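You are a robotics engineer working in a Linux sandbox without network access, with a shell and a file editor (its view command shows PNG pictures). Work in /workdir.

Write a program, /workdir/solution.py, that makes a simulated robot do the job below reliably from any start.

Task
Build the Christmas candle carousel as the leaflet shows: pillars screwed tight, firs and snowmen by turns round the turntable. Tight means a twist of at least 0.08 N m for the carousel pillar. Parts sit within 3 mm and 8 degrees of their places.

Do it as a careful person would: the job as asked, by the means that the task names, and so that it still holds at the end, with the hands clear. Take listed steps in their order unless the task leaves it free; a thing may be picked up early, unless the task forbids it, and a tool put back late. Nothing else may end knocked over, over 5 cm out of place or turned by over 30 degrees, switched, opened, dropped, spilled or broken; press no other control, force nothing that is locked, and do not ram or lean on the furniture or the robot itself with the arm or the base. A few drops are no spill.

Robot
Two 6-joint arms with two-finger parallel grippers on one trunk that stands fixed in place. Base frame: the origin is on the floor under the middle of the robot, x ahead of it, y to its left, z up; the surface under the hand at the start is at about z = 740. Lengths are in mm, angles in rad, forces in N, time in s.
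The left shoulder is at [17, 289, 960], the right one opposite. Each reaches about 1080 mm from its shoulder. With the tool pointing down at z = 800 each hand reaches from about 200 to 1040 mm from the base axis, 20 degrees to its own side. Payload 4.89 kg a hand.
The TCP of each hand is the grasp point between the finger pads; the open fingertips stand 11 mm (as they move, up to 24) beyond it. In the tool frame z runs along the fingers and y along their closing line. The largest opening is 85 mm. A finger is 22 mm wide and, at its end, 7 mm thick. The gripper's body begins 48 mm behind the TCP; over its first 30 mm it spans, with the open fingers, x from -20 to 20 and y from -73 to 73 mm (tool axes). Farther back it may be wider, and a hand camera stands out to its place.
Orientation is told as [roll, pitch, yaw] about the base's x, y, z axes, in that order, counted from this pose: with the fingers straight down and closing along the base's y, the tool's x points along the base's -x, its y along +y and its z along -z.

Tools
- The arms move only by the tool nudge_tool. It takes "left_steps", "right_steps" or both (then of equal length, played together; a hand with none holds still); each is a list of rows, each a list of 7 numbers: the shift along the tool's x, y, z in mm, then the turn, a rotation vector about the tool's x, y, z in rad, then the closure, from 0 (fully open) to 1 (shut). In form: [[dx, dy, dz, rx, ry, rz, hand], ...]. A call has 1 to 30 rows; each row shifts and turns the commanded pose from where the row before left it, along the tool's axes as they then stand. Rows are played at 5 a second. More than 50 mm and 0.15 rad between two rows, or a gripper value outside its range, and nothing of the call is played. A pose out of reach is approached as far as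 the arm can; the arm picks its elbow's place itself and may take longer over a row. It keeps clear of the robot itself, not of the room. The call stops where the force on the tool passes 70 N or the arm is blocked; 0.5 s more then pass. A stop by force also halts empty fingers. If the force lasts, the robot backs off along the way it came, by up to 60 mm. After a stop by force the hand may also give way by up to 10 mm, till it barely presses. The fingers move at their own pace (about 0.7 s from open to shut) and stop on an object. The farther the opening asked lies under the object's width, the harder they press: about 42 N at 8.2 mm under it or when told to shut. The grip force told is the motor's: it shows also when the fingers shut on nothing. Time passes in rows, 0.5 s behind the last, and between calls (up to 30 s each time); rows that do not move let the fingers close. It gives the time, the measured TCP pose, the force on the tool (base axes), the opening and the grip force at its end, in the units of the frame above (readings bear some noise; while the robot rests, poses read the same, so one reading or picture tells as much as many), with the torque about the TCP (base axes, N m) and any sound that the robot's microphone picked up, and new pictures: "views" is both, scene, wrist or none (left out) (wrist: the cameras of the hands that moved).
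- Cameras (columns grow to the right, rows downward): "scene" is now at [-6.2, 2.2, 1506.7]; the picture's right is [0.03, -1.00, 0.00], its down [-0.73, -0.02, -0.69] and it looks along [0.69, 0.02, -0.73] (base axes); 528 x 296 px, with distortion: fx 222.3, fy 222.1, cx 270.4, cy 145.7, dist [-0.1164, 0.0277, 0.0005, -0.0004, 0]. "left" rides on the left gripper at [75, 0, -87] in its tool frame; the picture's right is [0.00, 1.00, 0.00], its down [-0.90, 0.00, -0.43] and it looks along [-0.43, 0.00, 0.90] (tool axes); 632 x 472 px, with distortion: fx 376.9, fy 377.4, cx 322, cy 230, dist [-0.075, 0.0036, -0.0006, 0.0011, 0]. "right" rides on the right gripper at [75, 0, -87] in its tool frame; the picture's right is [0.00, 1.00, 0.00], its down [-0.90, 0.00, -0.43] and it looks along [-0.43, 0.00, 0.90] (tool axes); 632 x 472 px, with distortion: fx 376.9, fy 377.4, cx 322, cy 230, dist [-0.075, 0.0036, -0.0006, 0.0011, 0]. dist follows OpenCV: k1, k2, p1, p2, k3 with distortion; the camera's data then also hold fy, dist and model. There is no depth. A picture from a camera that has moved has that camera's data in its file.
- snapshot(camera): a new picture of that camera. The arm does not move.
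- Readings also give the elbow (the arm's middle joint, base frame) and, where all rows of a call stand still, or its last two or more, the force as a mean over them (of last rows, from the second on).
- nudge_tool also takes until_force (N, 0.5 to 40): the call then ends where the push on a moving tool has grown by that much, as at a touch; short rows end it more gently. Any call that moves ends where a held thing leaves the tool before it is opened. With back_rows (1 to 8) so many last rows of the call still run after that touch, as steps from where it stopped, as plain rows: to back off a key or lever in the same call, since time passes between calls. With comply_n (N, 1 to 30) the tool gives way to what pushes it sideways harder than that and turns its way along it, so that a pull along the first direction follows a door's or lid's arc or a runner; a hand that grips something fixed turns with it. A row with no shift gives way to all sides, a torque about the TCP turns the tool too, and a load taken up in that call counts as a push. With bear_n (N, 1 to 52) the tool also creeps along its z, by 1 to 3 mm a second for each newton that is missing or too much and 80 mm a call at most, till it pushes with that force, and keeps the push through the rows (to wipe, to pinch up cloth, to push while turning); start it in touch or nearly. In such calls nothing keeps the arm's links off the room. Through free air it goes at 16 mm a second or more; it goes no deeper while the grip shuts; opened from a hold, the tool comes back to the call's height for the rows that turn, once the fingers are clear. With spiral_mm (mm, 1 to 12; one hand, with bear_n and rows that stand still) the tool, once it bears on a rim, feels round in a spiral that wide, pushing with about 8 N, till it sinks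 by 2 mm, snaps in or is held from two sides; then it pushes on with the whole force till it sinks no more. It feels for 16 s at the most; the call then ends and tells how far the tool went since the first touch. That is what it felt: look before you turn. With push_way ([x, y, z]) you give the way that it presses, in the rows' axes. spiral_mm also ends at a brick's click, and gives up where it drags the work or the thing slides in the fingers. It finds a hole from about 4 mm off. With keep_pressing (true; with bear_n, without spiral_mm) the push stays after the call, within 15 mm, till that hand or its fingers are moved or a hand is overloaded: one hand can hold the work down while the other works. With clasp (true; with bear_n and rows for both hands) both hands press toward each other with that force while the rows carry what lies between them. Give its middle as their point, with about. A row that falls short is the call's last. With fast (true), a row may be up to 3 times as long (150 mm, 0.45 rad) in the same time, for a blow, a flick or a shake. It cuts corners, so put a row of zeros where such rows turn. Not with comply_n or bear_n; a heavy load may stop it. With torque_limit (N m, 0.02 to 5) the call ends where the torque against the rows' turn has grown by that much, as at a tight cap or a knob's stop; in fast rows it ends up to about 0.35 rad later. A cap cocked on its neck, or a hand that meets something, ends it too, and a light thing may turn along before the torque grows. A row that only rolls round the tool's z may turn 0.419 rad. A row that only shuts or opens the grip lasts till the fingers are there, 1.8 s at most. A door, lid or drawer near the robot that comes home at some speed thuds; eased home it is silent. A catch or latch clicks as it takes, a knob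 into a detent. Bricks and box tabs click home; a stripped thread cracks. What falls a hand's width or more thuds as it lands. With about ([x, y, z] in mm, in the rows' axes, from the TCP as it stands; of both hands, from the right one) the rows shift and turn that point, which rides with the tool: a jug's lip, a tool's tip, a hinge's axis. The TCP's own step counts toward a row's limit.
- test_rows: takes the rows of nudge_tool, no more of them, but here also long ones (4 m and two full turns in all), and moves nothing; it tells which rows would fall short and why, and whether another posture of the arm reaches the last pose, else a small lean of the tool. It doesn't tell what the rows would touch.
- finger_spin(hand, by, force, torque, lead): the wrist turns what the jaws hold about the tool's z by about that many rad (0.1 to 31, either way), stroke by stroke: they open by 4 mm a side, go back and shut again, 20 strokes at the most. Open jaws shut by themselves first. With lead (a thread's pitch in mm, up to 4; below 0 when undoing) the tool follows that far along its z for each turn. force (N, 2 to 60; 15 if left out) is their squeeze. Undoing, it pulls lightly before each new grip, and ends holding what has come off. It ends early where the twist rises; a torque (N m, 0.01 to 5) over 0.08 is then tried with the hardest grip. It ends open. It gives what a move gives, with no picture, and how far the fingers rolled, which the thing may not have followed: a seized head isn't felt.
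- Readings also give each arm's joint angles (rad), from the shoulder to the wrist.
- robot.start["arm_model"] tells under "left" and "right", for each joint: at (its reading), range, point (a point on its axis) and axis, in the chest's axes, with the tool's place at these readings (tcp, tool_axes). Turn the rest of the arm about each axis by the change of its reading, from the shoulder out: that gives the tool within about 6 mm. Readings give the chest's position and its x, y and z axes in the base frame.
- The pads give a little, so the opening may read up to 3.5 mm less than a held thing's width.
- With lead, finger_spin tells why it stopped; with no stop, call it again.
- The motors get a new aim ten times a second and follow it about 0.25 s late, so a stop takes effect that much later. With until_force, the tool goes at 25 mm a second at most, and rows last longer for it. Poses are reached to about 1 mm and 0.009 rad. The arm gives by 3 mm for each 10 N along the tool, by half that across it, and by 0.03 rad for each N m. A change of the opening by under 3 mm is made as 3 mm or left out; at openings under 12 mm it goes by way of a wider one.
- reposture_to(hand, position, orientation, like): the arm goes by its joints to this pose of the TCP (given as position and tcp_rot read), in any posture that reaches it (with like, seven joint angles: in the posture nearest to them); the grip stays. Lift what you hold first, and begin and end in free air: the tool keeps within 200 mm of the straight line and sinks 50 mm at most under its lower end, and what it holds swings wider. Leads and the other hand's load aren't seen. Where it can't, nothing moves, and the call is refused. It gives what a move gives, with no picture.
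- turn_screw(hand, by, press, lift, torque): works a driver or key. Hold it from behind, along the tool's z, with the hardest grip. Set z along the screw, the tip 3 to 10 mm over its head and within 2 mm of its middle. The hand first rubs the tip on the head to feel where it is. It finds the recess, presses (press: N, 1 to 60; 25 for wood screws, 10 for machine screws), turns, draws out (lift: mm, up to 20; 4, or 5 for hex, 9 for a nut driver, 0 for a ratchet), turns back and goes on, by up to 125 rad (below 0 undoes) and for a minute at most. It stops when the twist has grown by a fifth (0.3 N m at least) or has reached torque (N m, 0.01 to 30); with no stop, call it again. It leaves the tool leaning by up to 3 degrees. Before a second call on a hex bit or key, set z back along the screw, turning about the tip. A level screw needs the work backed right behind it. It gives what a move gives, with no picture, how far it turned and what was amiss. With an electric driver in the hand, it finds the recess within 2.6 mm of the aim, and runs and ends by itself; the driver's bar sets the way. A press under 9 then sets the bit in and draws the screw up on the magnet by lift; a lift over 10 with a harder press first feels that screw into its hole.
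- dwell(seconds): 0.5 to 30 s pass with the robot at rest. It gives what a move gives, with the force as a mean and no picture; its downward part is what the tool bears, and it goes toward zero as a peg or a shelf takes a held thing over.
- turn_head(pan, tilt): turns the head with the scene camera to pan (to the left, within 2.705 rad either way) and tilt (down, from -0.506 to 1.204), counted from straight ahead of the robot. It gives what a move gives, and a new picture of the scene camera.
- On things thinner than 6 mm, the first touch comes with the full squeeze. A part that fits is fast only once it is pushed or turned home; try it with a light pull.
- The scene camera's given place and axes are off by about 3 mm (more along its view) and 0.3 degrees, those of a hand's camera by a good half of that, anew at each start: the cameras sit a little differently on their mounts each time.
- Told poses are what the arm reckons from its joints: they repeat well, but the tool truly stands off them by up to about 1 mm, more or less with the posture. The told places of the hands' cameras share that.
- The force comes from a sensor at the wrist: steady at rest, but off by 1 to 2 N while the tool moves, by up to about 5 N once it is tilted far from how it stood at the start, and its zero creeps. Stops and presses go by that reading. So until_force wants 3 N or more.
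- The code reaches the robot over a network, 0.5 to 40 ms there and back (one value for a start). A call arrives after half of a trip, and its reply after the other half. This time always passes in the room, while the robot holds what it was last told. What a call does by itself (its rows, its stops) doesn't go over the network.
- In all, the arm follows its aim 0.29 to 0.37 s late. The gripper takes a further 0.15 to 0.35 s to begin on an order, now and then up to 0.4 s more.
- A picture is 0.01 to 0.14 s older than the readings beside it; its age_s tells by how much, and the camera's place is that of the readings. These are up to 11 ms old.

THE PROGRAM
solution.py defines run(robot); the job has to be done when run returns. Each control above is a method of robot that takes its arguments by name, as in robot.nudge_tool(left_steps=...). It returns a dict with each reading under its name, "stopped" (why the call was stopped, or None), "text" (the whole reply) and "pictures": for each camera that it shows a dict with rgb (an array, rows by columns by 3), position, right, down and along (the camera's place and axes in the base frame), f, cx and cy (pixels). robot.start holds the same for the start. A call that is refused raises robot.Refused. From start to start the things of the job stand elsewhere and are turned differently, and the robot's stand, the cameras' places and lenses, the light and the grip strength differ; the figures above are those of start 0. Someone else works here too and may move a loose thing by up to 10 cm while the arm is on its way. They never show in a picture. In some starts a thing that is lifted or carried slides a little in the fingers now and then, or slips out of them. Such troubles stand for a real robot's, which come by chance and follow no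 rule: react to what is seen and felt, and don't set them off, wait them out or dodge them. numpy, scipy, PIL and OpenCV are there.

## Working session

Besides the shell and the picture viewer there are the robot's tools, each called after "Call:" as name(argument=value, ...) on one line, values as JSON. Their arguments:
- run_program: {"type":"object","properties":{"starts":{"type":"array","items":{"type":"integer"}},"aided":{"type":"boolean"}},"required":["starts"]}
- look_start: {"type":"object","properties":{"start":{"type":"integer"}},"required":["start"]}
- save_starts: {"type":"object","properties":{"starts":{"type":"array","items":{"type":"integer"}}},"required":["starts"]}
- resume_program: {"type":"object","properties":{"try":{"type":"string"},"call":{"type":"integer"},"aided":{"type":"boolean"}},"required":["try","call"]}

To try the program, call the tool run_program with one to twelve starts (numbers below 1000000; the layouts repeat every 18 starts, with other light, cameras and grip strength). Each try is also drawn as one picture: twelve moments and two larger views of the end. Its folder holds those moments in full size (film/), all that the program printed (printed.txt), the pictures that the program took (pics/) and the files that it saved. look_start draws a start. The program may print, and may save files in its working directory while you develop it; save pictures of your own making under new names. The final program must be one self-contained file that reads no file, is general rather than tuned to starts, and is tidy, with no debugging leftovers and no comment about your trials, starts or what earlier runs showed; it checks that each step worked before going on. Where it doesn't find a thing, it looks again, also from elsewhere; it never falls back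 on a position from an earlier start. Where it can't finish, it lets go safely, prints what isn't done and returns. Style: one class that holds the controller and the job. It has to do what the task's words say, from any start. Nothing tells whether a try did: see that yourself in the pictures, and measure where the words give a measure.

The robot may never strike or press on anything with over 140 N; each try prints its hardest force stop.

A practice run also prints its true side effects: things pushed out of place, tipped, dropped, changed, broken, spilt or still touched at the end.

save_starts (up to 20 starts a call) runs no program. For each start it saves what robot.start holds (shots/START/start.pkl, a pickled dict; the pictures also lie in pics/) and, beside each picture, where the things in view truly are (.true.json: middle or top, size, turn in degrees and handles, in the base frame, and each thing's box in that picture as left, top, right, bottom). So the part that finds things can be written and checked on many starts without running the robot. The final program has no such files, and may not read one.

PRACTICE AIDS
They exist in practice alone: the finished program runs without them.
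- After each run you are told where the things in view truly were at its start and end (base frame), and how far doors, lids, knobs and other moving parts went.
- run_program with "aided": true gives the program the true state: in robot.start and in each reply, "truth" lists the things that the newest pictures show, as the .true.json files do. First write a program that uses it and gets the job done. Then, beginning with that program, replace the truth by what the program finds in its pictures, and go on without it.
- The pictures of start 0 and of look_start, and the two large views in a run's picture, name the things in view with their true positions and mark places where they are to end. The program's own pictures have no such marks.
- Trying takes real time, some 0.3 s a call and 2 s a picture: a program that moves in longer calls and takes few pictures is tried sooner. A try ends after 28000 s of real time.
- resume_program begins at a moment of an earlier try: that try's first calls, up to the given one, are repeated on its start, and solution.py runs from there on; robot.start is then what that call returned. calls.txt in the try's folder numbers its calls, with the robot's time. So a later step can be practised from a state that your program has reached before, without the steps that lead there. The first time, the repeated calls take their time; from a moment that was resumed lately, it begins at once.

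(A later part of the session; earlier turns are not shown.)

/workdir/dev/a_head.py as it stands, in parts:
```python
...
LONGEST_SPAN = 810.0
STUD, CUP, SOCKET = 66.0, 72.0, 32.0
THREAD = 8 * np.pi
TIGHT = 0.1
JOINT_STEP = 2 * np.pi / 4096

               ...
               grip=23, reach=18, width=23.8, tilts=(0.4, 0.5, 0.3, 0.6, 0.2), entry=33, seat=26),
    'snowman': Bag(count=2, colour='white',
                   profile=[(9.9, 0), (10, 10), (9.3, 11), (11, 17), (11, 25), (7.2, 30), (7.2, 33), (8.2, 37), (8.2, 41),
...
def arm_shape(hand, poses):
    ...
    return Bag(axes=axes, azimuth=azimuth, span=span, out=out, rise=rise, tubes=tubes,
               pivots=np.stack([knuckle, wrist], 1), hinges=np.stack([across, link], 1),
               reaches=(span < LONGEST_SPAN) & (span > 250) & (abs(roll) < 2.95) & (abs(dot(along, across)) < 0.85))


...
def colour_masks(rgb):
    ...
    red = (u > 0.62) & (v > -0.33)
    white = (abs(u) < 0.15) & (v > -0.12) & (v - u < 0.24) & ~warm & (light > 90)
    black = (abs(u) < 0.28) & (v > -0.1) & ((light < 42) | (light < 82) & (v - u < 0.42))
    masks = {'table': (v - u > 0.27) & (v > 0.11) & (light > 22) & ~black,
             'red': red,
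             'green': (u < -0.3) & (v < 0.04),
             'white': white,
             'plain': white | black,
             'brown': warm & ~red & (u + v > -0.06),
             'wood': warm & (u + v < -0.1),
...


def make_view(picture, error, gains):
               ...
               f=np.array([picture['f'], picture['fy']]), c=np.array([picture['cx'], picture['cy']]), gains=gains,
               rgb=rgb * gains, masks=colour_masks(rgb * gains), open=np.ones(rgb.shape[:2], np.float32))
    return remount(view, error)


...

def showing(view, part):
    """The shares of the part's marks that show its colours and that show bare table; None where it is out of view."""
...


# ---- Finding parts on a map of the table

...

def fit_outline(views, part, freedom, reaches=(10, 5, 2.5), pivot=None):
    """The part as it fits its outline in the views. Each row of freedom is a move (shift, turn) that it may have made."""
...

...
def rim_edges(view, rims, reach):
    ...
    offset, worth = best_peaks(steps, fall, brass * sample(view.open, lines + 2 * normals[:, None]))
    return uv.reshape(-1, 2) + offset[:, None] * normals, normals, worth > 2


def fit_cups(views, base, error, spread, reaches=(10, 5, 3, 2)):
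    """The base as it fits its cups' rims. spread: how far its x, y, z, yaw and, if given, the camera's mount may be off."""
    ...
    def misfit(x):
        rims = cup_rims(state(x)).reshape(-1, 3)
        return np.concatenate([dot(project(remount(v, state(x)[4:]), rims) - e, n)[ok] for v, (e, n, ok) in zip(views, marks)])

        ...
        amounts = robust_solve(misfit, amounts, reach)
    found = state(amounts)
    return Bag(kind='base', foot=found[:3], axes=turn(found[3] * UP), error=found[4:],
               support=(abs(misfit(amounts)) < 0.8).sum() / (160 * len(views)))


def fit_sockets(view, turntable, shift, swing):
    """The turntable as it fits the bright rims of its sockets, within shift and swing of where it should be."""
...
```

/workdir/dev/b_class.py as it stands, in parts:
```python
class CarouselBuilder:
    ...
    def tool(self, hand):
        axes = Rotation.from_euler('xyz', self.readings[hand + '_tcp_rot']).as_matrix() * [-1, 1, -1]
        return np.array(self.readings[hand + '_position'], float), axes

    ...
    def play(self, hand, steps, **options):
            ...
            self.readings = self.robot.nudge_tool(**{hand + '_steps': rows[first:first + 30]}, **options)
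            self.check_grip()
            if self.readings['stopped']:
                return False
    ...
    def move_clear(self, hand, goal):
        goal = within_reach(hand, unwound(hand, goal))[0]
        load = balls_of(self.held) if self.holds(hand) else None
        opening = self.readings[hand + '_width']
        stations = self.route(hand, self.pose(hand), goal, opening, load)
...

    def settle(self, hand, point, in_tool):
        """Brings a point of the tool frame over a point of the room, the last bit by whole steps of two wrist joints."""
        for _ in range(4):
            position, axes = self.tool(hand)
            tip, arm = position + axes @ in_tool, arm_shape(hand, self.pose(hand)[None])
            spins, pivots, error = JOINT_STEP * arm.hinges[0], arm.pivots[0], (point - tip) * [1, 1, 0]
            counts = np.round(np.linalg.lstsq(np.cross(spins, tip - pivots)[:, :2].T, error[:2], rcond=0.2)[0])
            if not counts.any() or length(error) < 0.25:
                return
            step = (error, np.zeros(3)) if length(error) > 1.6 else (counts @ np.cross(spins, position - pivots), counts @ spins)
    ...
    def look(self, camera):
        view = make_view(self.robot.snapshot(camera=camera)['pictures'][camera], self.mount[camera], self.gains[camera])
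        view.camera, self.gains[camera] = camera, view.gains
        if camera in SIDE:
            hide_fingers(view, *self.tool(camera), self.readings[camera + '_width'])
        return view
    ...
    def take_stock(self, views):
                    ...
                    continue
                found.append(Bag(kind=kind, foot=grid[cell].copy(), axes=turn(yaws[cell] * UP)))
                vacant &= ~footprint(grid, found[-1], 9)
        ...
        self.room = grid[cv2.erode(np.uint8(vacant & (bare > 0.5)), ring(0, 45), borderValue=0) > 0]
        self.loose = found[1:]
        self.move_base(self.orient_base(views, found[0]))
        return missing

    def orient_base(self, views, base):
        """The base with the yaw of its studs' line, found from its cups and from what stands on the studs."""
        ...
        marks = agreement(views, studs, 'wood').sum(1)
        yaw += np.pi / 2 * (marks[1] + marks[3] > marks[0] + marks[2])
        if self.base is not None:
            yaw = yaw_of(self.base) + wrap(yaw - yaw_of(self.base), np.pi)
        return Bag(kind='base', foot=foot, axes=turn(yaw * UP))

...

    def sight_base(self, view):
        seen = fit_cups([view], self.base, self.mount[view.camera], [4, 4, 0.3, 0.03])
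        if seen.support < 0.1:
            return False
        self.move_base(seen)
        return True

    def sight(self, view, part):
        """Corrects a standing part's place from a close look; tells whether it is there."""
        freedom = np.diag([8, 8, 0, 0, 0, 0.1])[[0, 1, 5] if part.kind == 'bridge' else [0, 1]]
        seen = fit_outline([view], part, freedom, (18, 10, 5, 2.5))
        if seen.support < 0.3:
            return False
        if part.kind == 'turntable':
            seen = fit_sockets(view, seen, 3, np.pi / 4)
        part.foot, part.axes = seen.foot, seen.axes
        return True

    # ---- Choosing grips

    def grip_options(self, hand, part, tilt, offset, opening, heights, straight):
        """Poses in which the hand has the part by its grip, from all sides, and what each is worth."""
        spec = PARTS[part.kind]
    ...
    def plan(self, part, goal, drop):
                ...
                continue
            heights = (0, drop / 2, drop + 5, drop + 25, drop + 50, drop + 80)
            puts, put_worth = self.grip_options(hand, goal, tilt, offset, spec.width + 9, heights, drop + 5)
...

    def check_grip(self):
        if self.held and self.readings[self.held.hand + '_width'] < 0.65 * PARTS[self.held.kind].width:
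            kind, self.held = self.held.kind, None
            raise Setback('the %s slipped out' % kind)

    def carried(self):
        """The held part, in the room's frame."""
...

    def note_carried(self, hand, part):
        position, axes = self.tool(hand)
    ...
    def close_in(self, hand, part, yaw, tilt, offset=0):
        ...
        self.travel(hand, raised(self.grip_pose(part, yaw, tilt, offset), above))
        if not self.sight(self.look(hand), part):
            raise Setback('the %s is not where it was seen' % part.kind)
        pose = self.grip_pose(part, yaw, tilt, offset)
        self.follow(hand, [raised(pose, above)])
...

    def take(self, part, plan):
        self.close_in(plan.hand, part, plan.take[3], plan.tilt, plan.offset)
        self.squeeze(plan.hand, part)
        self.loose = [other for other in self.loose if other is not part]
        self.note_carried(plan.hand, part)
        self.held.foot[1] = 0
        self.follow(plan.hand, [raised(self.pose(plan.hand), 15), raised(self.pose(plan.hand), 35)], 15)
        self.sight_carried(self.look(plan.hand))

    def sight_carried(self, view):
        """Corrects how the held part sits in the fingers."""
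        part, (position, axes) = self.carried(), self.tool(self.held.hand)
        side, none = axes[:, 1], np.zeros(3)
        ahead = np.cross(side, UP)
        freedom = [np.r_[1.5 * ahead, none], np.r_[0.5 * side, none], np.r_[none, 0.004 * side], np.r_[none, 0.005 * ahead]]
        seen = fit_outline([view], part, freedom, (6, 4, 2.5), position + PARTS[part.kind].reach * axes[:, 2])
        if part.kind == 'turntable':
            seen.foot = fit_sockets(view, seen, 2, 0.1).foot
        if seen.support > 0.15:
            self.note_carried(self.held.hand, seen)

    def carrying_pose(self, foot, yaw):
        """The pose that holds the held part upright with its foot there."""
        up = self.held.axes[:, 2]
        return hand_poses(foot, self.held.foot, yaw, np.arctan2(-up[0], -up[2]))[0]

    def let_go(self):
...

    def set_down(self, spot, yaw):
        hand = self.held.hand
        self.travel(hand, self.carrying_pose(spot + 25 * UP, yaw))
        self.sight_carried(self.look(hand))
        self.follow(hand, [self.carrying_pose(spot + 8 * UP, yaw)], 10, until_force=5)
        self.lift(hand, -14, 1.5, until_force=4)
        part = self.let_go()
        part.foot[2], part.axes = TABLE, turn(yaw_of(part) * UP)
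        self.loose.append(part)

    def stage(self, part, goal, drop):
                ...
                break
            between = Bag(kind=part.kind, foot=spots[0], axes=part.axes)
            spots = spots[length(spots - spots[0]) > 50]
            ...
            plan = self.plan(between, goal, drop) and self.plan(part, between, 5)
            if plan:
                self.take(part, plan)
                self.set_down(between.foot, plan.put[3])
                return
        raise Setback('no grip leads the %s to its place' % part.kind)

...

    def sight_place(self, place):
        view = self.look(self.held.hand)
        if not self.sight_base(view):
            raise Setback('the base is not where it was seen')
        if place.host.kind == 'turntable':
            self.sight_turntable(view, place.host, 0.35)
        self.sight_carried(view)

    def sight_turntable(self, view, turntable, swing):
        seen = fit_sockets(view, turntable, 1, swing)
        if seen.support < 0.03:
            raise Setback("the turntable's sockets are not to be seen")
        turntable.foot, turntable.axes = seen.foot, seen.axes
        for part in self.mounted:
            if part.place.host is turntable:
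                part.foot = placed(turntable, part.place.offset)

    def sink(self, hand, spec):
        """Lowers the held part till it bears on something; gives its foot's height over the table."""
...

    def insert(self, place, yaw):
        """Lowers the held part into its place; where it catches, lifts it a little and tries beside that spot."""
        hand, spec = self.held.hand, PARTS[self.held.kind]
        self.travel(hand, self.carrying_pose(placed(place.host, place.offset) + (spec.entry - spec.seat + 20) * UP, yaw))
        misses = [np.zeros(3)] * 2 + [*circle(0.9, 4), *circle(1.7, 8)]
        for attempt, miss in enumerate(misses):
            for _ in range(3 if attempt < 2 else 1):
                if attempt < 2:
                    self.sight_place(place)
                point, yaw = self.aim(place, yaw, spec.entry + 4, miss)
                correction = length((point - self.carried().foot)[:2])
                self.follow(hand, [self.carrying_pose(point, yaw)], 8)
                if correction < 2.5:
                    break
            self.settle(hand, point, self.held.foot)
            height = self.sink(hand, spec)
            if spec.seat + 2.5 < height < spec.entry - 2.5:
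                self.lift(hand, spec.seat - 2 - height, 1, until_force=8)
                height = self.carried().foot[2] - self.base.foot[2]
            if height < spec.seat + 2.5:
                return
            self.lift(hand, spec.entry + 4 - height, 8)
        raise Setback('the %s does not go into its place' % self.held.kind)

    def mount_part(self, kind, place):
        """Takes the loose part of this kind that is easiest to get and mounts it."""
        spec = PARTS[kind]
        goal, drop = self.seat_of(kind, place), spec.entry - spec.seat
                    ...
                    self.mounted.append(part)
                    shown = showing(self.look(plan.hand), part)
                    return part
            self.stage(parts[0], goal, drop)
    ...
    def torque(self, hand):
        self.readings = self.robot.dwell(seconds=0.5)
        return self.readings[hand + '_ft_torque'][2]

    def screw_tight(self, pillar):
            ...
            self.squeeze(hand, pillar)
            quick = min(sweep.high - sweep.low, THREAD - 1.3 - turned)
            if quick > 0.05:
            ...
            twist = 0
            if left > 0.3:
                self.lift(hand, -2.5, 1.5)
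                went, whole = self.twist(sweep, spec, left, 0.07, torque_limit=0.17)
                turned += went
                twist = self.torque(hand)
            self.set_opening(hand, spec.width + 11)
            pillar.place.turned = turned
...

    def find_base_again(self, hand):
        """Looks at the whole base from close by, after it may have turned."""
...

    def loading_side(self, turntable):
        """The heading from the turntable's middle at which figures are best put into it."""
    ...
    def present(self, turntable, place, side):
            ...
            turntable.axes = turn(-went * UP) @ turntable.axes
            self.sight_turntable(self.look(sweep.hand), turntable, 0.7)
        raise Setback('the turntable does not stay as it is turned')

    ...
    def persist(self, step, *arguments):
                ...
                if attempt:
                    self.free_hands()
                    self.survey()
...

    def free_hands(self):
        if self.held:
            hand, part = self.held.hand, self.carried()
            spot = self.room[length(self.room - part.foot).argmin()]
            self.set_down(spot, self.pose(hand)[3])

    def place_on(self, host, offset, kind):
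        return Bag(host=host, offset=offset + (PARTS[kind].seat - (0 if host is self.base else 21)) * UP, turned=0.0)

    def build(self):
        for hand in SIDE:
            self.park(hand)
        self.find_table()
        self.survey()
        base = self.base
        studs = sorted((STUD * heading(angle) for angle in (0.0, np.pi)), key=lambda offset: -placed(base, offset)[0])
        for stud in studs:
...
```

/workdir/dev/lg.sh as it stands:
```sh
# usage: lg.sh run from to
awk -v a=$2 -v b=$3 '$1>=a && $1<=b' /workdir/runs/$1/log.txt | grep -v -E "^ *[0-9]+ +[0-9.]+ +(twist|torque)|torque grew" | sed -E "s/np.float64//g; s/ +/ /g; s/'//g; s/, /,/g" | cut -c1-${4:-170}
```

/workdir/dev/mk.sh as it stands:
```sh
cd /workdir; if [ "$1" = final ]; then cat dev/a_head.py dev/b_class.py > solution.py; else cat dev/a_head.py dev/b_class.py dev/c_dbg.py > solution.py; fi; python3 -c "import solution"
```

View /tmp/a.png

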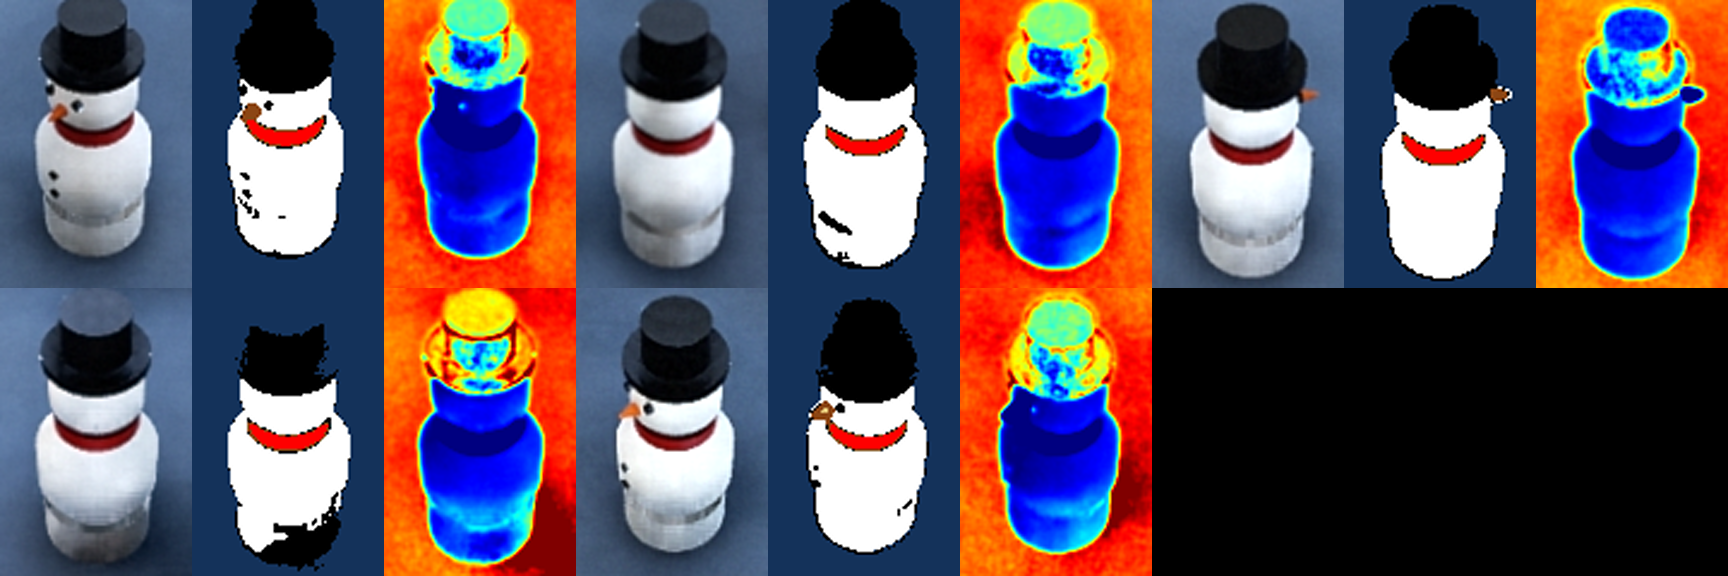

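```bash
cd /workdir && cp dev/a_head.py dev/old_a1.py && cp dev/b_class.py dev/old_b1.py && python3 - <<'E'
s=open('dev/a_head.py').read()
def rep(a,b,n=1):
    global s
    assert s.count(a)>=1,a
    s=s.replace(a,b)
rep("TIGHT = 0.1\nJOINT_STEP = 2 * np.pi / 4096","TIGHT = 0.1\nLONGEST_SLIDE = 16.0")
rep("""               pivots=np.stack([knuckle, wrist], 1), hinges=np.stack([across, link], 1),
""","")
rep("'snowman': Bag(count=2, colour='white',","'snowman': Bag(count=2, colour='plain',")
rep("""    white = (abs(u) < 0.15) & (v > -0.12) & (v - u < 0.24) & ~warm & (light > 90)
    black = (abs(u) < 0.28) & (v > -0.1) & ((light < 42) | (light < 82) & (v - u < 0.42))
    masks = {'table': (v - u > 0.27) & (v > 0.11) & (light > 22) & ~black,
""","""    plain = (abs(u) < 0.28) & (v > -0.12) & ~warm & (v - u < np.select([light < 42, light < 82], [1, 0.42], 0.26))
    masks = {'table': (v - u > 0.27) & (v > 0.11) & (light > 22) & ~plain,
""")
rep("""             'white': white,
             'plain': white | black,
""","""             'plain': plain,
""")
rep("open=np.ones(rgb.shape[:2], np.float32))","open=np.ones(rgb.shape[:2], np.float32),\n               screens=np.zeros((0, 4)))")
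a=s.index("def showing("); b=s.index("# ---- Finding parts on a map")
s=s[:a]+'''def in_sight(view, points):
    """Whether the camera sees these points, past the fingers and the parts that it knows of."""
    rays, centres = points - view.p, view.screens[:, :3] - view.p
    along = unit(rays) @ centres.T
    hidden = (dot(centres, centres) - along ** 2 < view.screens[:, 3] ** 2) & (along < length(rays)[..., None])
    return ~hidden.any(-1) & (sample(view.open, project(view, points)) > 0.5)


'''+s[b:]
rep("""    return uv.reshape(-1, 2) + offset[:, None] * normals, normals, worth > 2
""","""    shown = in_sight(view, rims.reshape(-1, 3))
    return uv.reshape(-1, 2) + offset[:, None] * normals, normals, shown & (worth > 2), shown.sum()
""")
rep("for v, (e, n, ok) in zip(views, marks)])","for v, (e, n, ok, _) in zip(views, marks)])")
rep("""    found = state(amounts)
""","""    found, shown = state(amounts), sum(mark[3] for mark in marks)
""")
rep("error=found[4:],\n               support=(abs(misfit(amounts)) < 0.8).sum() / (160 * len(views)))","error=found[4:], shown=shown,\n               support=(abs(misfit(amounts)) < 0.8).sum() / max(shown, 30))")
open('dev/a_head.py','w').write(s)

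s=open('dev/b_class.py').read()
def method(name,new):
    global s
    a=s.index("    def %s("%name); 
    import re
    m=re.search(r"\n(    def |    # ----|\n\ndef )",s[a+10:]); b=a+10+m.start()+1
    s=s[:a]+new.lstrip('\n')+('\n' if new else '')+s[b:]
method('settle','''
    def settle(self, hand, point, in_tool):
        """Brings a point of the tool frame over a point of the room, to the nearest millimetre."""
        for _ in range(2):
            position, axes = self.tool(hand)
            error = np.round(0.9 * (point - position - axes @ in_tool)) * [1, 1, 0]
            if error.any():
                self.play(hand, [np.r_[error @ axes, 0, 0, 0], np.zeros(6)])
''')
rep("""            self.check_grip()
""","""            self.check_grip()
""")
rep("""        load = balls_of(self.held) if self.holds(hand) else None
""","""        load = None
        if self.holds(hand):
            load = balls_of(self.held)
            load = np.vstack([load, load - np.r_[LONGEST_SLIDE * self.tool(hand)[1][2], 0]])
""")
rep("""        if camera in SIDE:
            hide_fingers""","""        view.screens = np.vstack([view.screens, *map(balls_of, self.mounted + ([self.carried()] if self.held else []))])
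        if camera in SIDE:
            hide_fingers""")
rep("""        self.loose = found[1:]
""","""        self.loose = found[1:]
        for part in self.loose:
            if part.kind == 'candle' and agreement(views, part.foot + circle(13, 24) + 18 * UP, 'wood').mean() > 0.4:
                part.foot[2] += RACK_FLOOR
""")
rep("""        yaw += np.pi / 2 * (marks[1] + marks[3] > marks[0] + marks[2])
        if self.base is not None:
            yaw = yaw_of(self.base) + wrap(yaw - yaw_of(self.base), np.pi)
""","""        yaw += np.pi / 2 * (marks[1] + marks[3] > marks[0] + marks[2])
        if self.base is not None:
            yaw = yaw_of(self.base) + wrap(yaw - yaw_of(self.base), np.pi / 2 if self.mounted else np.pi)
""")
method('sight_base','''
    def sight_base(self, view):
        """Corrects the base's place, unless it is hidden from this view."""
        seen = fit_cups([view], self.base, self.mount[view.camera], [4, 4, 0.3, 0.03])
        if seen.shown >= 25:
            if seen.support < 0.35:
                raise Setback('the base is not where it was seen')
            self.move_base(seen)

    def find_base_again(self, hand):
        """Looks at the whole base from close by, where it may have been shifted or turned."""
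        self.set_opening(hand, WIDEST)
        views = self.look_from(hand, self.base.foot + 31 * UP, 330, -0.45 * SIDE[hand], 0.1)
        if not views:
            raise Setback('the %s hand cannot look at the base' % hand)
        grid = table_grid(self.base.foot - 240, self.base.foot + 240)
        score = likeness('base', views, grid, bare_table(views, grid))[0]
        self.move_base(self.orient_base(views, Bag(foot=grid[np.unravel_index(score.argmax(), score.shape)])))
        self.sight_base(views[0])
''')
a=s.rindex("    def find_base_again("); b=s.index("    def loading_side("); s=s[:a]+s[b:]
method('sight','''
    def sight(self, view, part):
        """Corrects a standing part's place from a close look."""
        if part.kind == 'turntable' and part.place:
            self.sight_base(view)
            self.sight_turntable(view, part, 0.35)
            return
        freedom = np.diag([8, 8, 0, 0, 0, 0.1])[[0, 1, 5] if part.kind == 'bridge' else [0, 1]]
        seen = fit_outline([view], part, freedom, (18, 10, 5, 2.5))
        if seen.support < 0.35:
            raise Setback('the %s is not where it was seen' % part.kind)
        if part.kind == 'turntable':
            seen = fit_sockets(view, seen, 3, np.pi / 4)
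        part.foot, part.axes = seen.foot, seen.axes
''')
rep("found.append(Bag(kind=kind, foot=grid[cell].copy(), axes=turn(yaws[cell] * UP)))","found.append(Bag(kind=kind, foot=grid[cell].copy(), axes=turn(yaws[cell] * UP), place=None))")
rep("""        if not self.sight(self.look(hand), part):
            raise Setback('the %s is not where it was seen' % part.kind)
""","""        self.sight(self.look(hand), part)
""")
method('check_grip','''
    def check_grip(self):
        if self.held and (self.readings[self.held.hand + '_width'] < 2.5 or 'left the tool' in str(self.readings['stopped'])):
            kind, self.held = self.held.kind, None
            raise Setback('the %s slipped out' % kind)
''')
method('carried','''
    def carried(self, grip=None):
        """The held part, in the room's frame."""
        position, axes = self.tool(self.held.hand)
        grip = grip or self.held
        return Bag(kind=grip.kind, foot=position + axes @ grip.foot, axes=axes @ grip.axes, place=None)
''')
method('note_carried','''
    def in_hand(self, hand, part):
        position, axes = self.tool(hand)
        return Bag(kind=part.kind, foot=(part.foot - position) @ axes, axes=axes.T @ part.axes)
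''')
method('take','''
    def take(self, part, plan):
        hand = plan.hand
        self.close_in(hand, part, plan.take[3], plan.tilt, plan.offset)
        self.squeeze(hand, part)
        self.loose = [other for other in self.loose if other is not part]
        grip = self.in_hand(hand, part)
        grip.foot[1] = 0
        self.held = Bag(**vars(grip), hand=hand, as_taken=grip, origin=part.foot)
        self.follow(hand, [raised(self.pose(hand), 15), raised(self.pose(hand), 38)], 15)
        self.sight_carried(self.look(hand))
''')
method('sight_carried','''
    def sight_carried(self, view):
        """Corrects how the held part sits in the fingers, where it may have slid down."""
        part, (position, axes) = self.carried(self.held.as_taken), self.tool(self.held.hand)
        side, none = axes[:, 1], np.zeros(3)
        ahead, pivot = np.cross(side, UP), position + PARTS[part.kind].reach * axes[:, 2]
        freedom = [np.r_[3 * UP, none], np.r_[0.4 * ahead, none], np.r_[0.5 * side, none],
                   np.r_[none, 0.002 * side], np.r_[none, 0.005 * ahead]]
        best = None
        for slide in np.arange(0, LONGEST_SLIDE + 6, 4):
            seen = fit_outline([view], shifted(part, np.r_[-slide * UP, none], pivot), freedom, (6, 4, 2.5), pivot)
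            if best is None or seen.support > best.support + 0.05:
                best = seen
        if best.support < 0.2:
            raise Setback('the %s does not sit in the fingers as it should' % part.kind)
        vars(self.held).update(vars(self.in_hand(self.held.hand, best)))
''')
method('set_down','''
    def set_down(self, spot, yaw):
        hand = self.held.hand
        self.travel(hand, self.carrying_pose(spot + 30 * UP, yaw))
        self.lift(hand, -36, 2, until_force=4)
        part = self.let_go()
        part.foot[2], part.axes = TABLE, turn(yaw_of(part) * UP)
        self.loose.append(part)
''')
rep("between = Bag(kind=part.kind, foot=spots[0], axes=part.axes)","between = Bag(kind=part.kind, foot=spots[0], axes=part.axes)")
method('sight_place','''
    def sight_place(self, place):
        view = self.look(self.held.hand)
        self.sight_carried(view)
        self.sight_base(view)
        if place.host.kind == 'turntable':
            self.sight_turntable(view, place.host, 0.35)
''')
method('sight_turntable','''
    def sight_turntable(self, view, turntable, swing):
        seen = fit_sockets(view, turntable, 0, swing)
        if seen.support < 0.03:
            raise Setback("the turntable's sockets are not to be seen")
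        turntable.foot, turntable.axes = seen.foot, seen.axes
        for part in self.mounted:
            if part.place.host is turntable:
                part.foot = placed(turntable, part.place.offset)
''')
method('sink','''
    def height(self):
        return self.carried().foot[2] - self.base.foot[2]

    def sink(self, hand, spec):
        """Lowers the held part till it bears on something."""
        stages = [(spec.entry - 4, 1), (172, 4)] if self.held.kind == 'bridge' else []
        for end, step in stages + [(spec.seat - 7, 1)]:
            if self.height() > end + 0.5 and not self.lift(hand, end - self.height(), step, until_force=4):
                return
        raise Setback('there is nothing under the ' + self.held.kind)

    def feel_in(self, hand):
        """Feels round for the hole on whose rim the held part bears, and pushes it in."""
        self.play(hand, [np.zeros(6)] * 2, bear_n=5, spiral_mm=4, push_way=[float(x) for x in -self.tool(hand)[1][2]])
''')
method('insert','''
    def insert(self, place, yaw):
        """Lowers the held part into its place; where it catches, feels for the hole, and looks again if that fails."""
        hand, spec = self.held.hand, PARTS[self.held.kind]
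        self.travel(hand, self.carrying_pose(placed(place.host, place.offset) + (spec.entry - spec.seat + 24) * UP, yaw))
        for _ in range(3):
            for _ in range(3):
                self.sight_place(place)
                point, yaw = self.aim(place, yaw, spec.entry + 6)
                correction = length((point - self.carried().foot)[:2])
                self.follow(hand, [self.carrying_pose(point, yaw)], 8)
                if correction < 4:
                    break
            self.settle(hand, point, self.held.foot)
            self.sink(hand, spec)
            for _ in range(2):
                before = self.height()
                if before < spec.seat + 2.5:
                    return
                self.feel_in(hand)
                if self.height() > before - 2:
                    break
            if self.height() < spec.seat + 2.5:
                return
            self.lift(hand, spec.entry + 10 - self.height(), 8)
        raise Setback('the %s does not go into its place' % self.held.kind)
''')
method('aim','''
    def aim(self, place, yaw, height):
        """The foot's point at this height over the table and over its place, and the yaw to hold it at."""
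        point = np.r_[placed(place.host, place.offset)[:2], self.base.foot[2] + height]
        if self.held.kind == 'bridge':
            yaw = self.pose(self.held.hand)[3] + wrap(yaw_of(self.base) - yaw_of(self.carried()), np.pi)
        return point, yaw
''')
rep("""                if plan:
                    self.take(part, plan)
                    self.insert(""","""                if plan:
                    if kind == 'fan':
                        self.find_base_again(plan.hand)
                    self.take(part, plan)
                    self.insert(""")
rep("""                    shown = showing(self.look(plan.hand), part)
""","""                    self.look(plan.hand)
""")
rep("heights = (0, drop / 2, drop + 5, drop + 25, drop + 50, drop + 80)","heights = (0, drop / 2, drop + 5, drop + 25, drop + 50, drop + 80)")
rep("""            quick = min(sweep.high - sweep.low, THREAD - 1.3 - turned)""","""            quick = min(sweep.high - sweep.low, THREAD - 0.8 - turned)""")
rep("""            if left > 0.3:
                self.lift(hand, -2.5, 1.5)
                went, whole = self.twist(sweep, spec, left, 0.07, torque_limit=0.17)
""","""            if left > 0.3:
                for _ in range(4):
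                    if self.readings[hand + '_force'][2] < 5:
                        self.lift(hand, -2, 1)
                went, whole = self.twist(sweep, spec, min(left, max(THREAD + 0.35 - turned, 0.5)), 0.045, torque_limit=0.17)
""")
rep("""            self.sight_turntable(self.look(sweep.hand), turntable, 0.7)
""","""            view = self.look(sweep.hand)
            self.sight_base(view)
            self.sight_turntable(view, turntable, 0.7)
""")
method('free_hands','''
    def free_hands(self):
        """Stands the held part on the free spot that is nearest to where it was taken."""
        if not self.held:
            return
        hand, balls, load = self.held.hand, self.obstacles(), balls_of(self.held)
        spots = self.room[length(self.room - self.held.origin).argsort()]
        while len(spots):
            poses = unwound(hand, [self.carrying_pose(spots[0], yaw) for yaw in np.arange(0, 2 * np.pi, np.pi / 12)])
            gaps = np.min([clearance(hand, raised(poses, height), 40, balls, load) for height in (2, 40)], axis=0)
            if gaps.max() > 6:
                worth = np.minimum(gaps, 15) - abs(poses[:, 3] - self.pose(hand)[3])
                return self.set_down(spots[0], poses[np.where(gaps > 6, worth, -99).argmax(), 3])
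            spots = spots[length(spots - spots[0]) > 30]
        raise Setback('there is no room to put down the ' + self.held.kind)
''')
open('dev/b_class.py','w').write(s)
s=open('dev/a_head.py').read()
rep("STUD, CUP, SOCKET = 66.0, 72.0, 32.0","STUD, CUP, SOCKET = 66.0, 72.0, 32.0\nRACK_FLOOR = 4.0")
open('dev/a_head.py','w').write(s)
E
cat > dev/c_dbg.py <<'E'


import json, time, traceback, pickle, copy
class Dbg(CarouselBuilder):
    LIMIT=6
    def __init__(s,robot):
        super().__init__(robot); s.f=open('log.txt','w'); s.depth=0; s.truth=[]; s.n=0; s.all=[]; s.bad=0; s.npic=0; s.g=open('pics.jsonl','w'); s.states=open('states.pkl','wb'); s.why=''
        class P:
            def __getattr__(_,name):
                fn=getattr(robot,name)
                if name in('start','Refused'): return fn
                def call(**k):
                    o=fn(**k); s.n+=1
                    if o.get('truth') and name=='snapshot':
                        s.truth=o['truth']; s.all=(s.all+[s.truth])[-8:]
                    if name=='snapshot':
                        import sys; fr=sys._getframe(2); s.npic+=1
                        print(json.dumps(dict(n=s.n,t=s.readings['t'],why=fr.f_code.co_name,cam=k['camera'],w=s.readings.get(k['camera']+'_width'),held=s.held and s.held.kind,truth=o.get('truth'))),file=s.g,flush=True)
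                        pickle.dump((s.n,{a:b for a,b in vars(s).items() if a in('opening','mount','gains','front','base','loose','mounted','held','places')},{a:b for a,b in s.readings.items() if a not in('pictures','text','truth')}),s.states); s.states.flush()
                    extra=[l for l in o['text'].split('\n') if not l.startswith(('t:','left_','right_','chest','head','left joints','right joints')) and name!='snapshot' and l and 'changed by as much' not in l and 'torque grew' not in l]
                    if extra: s.log('!!',str(extra)[:200],*([s.held.kind,'from',s.held.origin,'at',np.array(o[s.held.hand+'_position'])] if s.held else []))
                    return o
                return call
        s.robot=P()
    def log(s,*a):
        print(f'{s.n:4d} {s.readings["t"]:6.1f}','  '*s.depth,*[np.round(x,1 if isinstance(x,np.ndarray) else 2).tolist() if isinstance(x,(np.ndarray,float,np.floating)) else x for x in a],file=s.f,flush=True)
    def true(s,p):
        T=[t for t in s.truth if p.kind in t['name']]
        if not T: return ''
        mid=placed(p,RINGS[p.kind][-1,0,2]/2*UP); t=min(T,key=lambda t:length(np.array(t['centre'])-mid))
        return f"true d{np.round(np.array(t['centre'])-mid,1).tolist()} z{t['foot_top_z'][0]} tilt{t['tilt']} yaw{t['yaw']}"
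    def sight(s,v,p):
        a=p.foot.copy(); LAST.clear()
        try: super().sight(v,p)
        finally: s.log('sight',p.kind,p.foot,'moved',p.foot-a,LAST,s.true(p))
    def sight_base(s,v):
        a=s.base.foot.copy(); y=yaw_of(s.base); LAST.clear()
        try: return super().sight_base(v)
        finally: s.log('base',s.base.foot,np.degrees(yaw_of(s.base)),'moved',s.base.foot-a,np.degrees(yaw_of(s.base)-y),LAST)
    def sight_carried(s,v,*k):
        LAST.clear()
        try: return super().sight_carried(v,*k)
        finally: s.log('held',s.held.kind,'d',s.carried().foot-s.carried(s.held.as_taken).foot,'w',s.readings[s.held.hand+'_width'],LAST,s.true(s.carried()))
    def sight_turntable(s,v,t,sw):
        a=t.foot.copy(); y=yaw_of(t); LAST.clear()
        try: super().sight_turntable(v,t,sw)
        finally: s.log('sockets',t.foot-a,np.degrees(wrap(yaw_of(t)-y)),np.degrees(yaw_of(t)),LAST,s.true(t))
    def settle(s,h,point,it):
        n=s.n; super().settle(h,point,it); p,A=s.tool(h); s.log('settle',s.n-n,point-p-A@it)
    def sink(s,h,spec):
        super().sink(h,spec); s.log('sink',s.held.kind,s.height(),'seat',spec.seat,'entry',spec.entry)
    def feel_in(s,h):
        a=s.carried().foot; super().feel_in(h); s.log('feel',s.held.kind,s.height(),s.carried().foot-a)
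    def twist(s,sw,spec,angle,pace,**k):
        f=s.readings[sw.hand+'_force'][2]; r=super().twist(sw,spec,angle,pace,**k)
        if angle>0: s.log('twist',angle,r[0],'press',f,s.readings[sw.hand+'_ft_torque'][2])
        return r
    def torque(s,h):
        r=super().torque(h); s.log('torque',r); return r
    def plan(s,*a):
        t=time.time(); r=super().plan(*a); s.log('plan',a[0].kind,a[0].foot,r and (r.hand,r.tilt,r.offset,round(float(r.worth),1),np.round([r.take[3],r.put[3]],2).tolist()),time.time()-t); return r
    def plan_sweep(s,*a):
        r=super().plan_sweep(*a); s.log('sweep',r.hand,r.tilt,r.low,r.high); return r
    def take_stock(s,v):
        r=super().take_stock(v)
        def err(p): return int(min([length(np.array(t['centre'][:2])-placed(p,RINGS[p.kind][-1,0,2]/2*UP)[:2]) for T in s.all for t in T if p.kind in t['name']],default=-1))
        s.log('stock',len(v),r,' '.join(f'{p.kind[:4]}({p.foot[0]:.0f},{p.foot[1]:.0f},{p.foot[2]:.0f})e{err(p)}' for p in s.loose if err(p)>6 or p.foot[2]>741),len(s.clutter)); return r
    def calibrate(s,h):
        LAST.clear(); r=super().calibrate(h); s.log('calib',h,s.mount[h][:3],s.mount[h][3:]*1e3,s.base.foot,LAST); return r
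    def persist(s,step,*a):
        def wrapped(*a):
            s.log('STEP',step.__name__,a[0] if a and isinstance(a[0],str) else getattr(a[0],'kind','') if a else ''); s.depth+=1
            try: return step(*a)
            except Setback as e:
                s.log('SETBACK',e); s.bad+=1
                if s.bad>=s.LIMIT: raise RuntimeError('too many setbacks')
                raise
            finally: s.depth-=1
        return super().persist(wrapped,*a)
LAST={}
def spy(name):
    fn=globals()[name]
    def g(*a,**k):
        r=fn(*a,**k); LAST[name[4:7]]=max(round(float(r.support),2),LAST.get(name[4:7],0))
        if hasattr(r,'shown'): LAST['shown']=int(r.shown)
        return r
    globals()[name]=g
for n in('fit_outline','fit_cups','fit_sockets'): spy(n)
def run(robot):
    b=Dbg(robot)
    try: b.build()
    except Exception as e:
        b.log('FAILED',traceback.format_exc()[-900:]); print('FAILED',repr(e))
    b.log('END')
E
sh dev/mk.sh; python3 dev/plantest.py 20 2>&1 | tail -3; python3 dev/stocktest.py 8 runs/013_start{0,19,25} | cut -d'|' -f1,4
```

```text
== 20 452.5 [] err 2.1 0.7 1066 39707 10.5
pill:l0.15,23,h70(0s) [l0,4.6] pill:l0,24,h70(0s) [l0,5.4] turn:r0.15,23,h50(1s) [l0,1.6] side-92 snow:r0.4,18,h53(1s) fir:r0.4,18,h53(1s) snow:r0.4,18,h53(1s) fir:r0.4,19,h73(2s) cand:l0.2,20,h251(4s) cand:r0.2,21,h51(1s) cand:l0.2,22,h201(1s) cand:r0.2,22,h51(0s) brid:l0,21,h251(0s) fini:l0.2,19,h232(1s) fini:l0,19,h207(1s) fan:l0.2,24,h251(0s)
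0 pill 2 0.78/0.40@930,315 | snow 2 0.90/0.69@1165,-200 
19 pill 2 0.70/0.50@992,340 | snow 2 0.90/0.64@1210,-185 
25 pill 2 0.77/0.56@945,288 | snow 2 0.92/0.68@1160,190 
```

```bash
cd /workdir && wc -l dev/a_head.py dev/b_class.py dev/c_dbg.py solution.py
```

```text
   542 dev/a_head.py
   696 dev/b_class.py
    94 dev/c_dbg.py
  1332 solution.py
  2664 total
```

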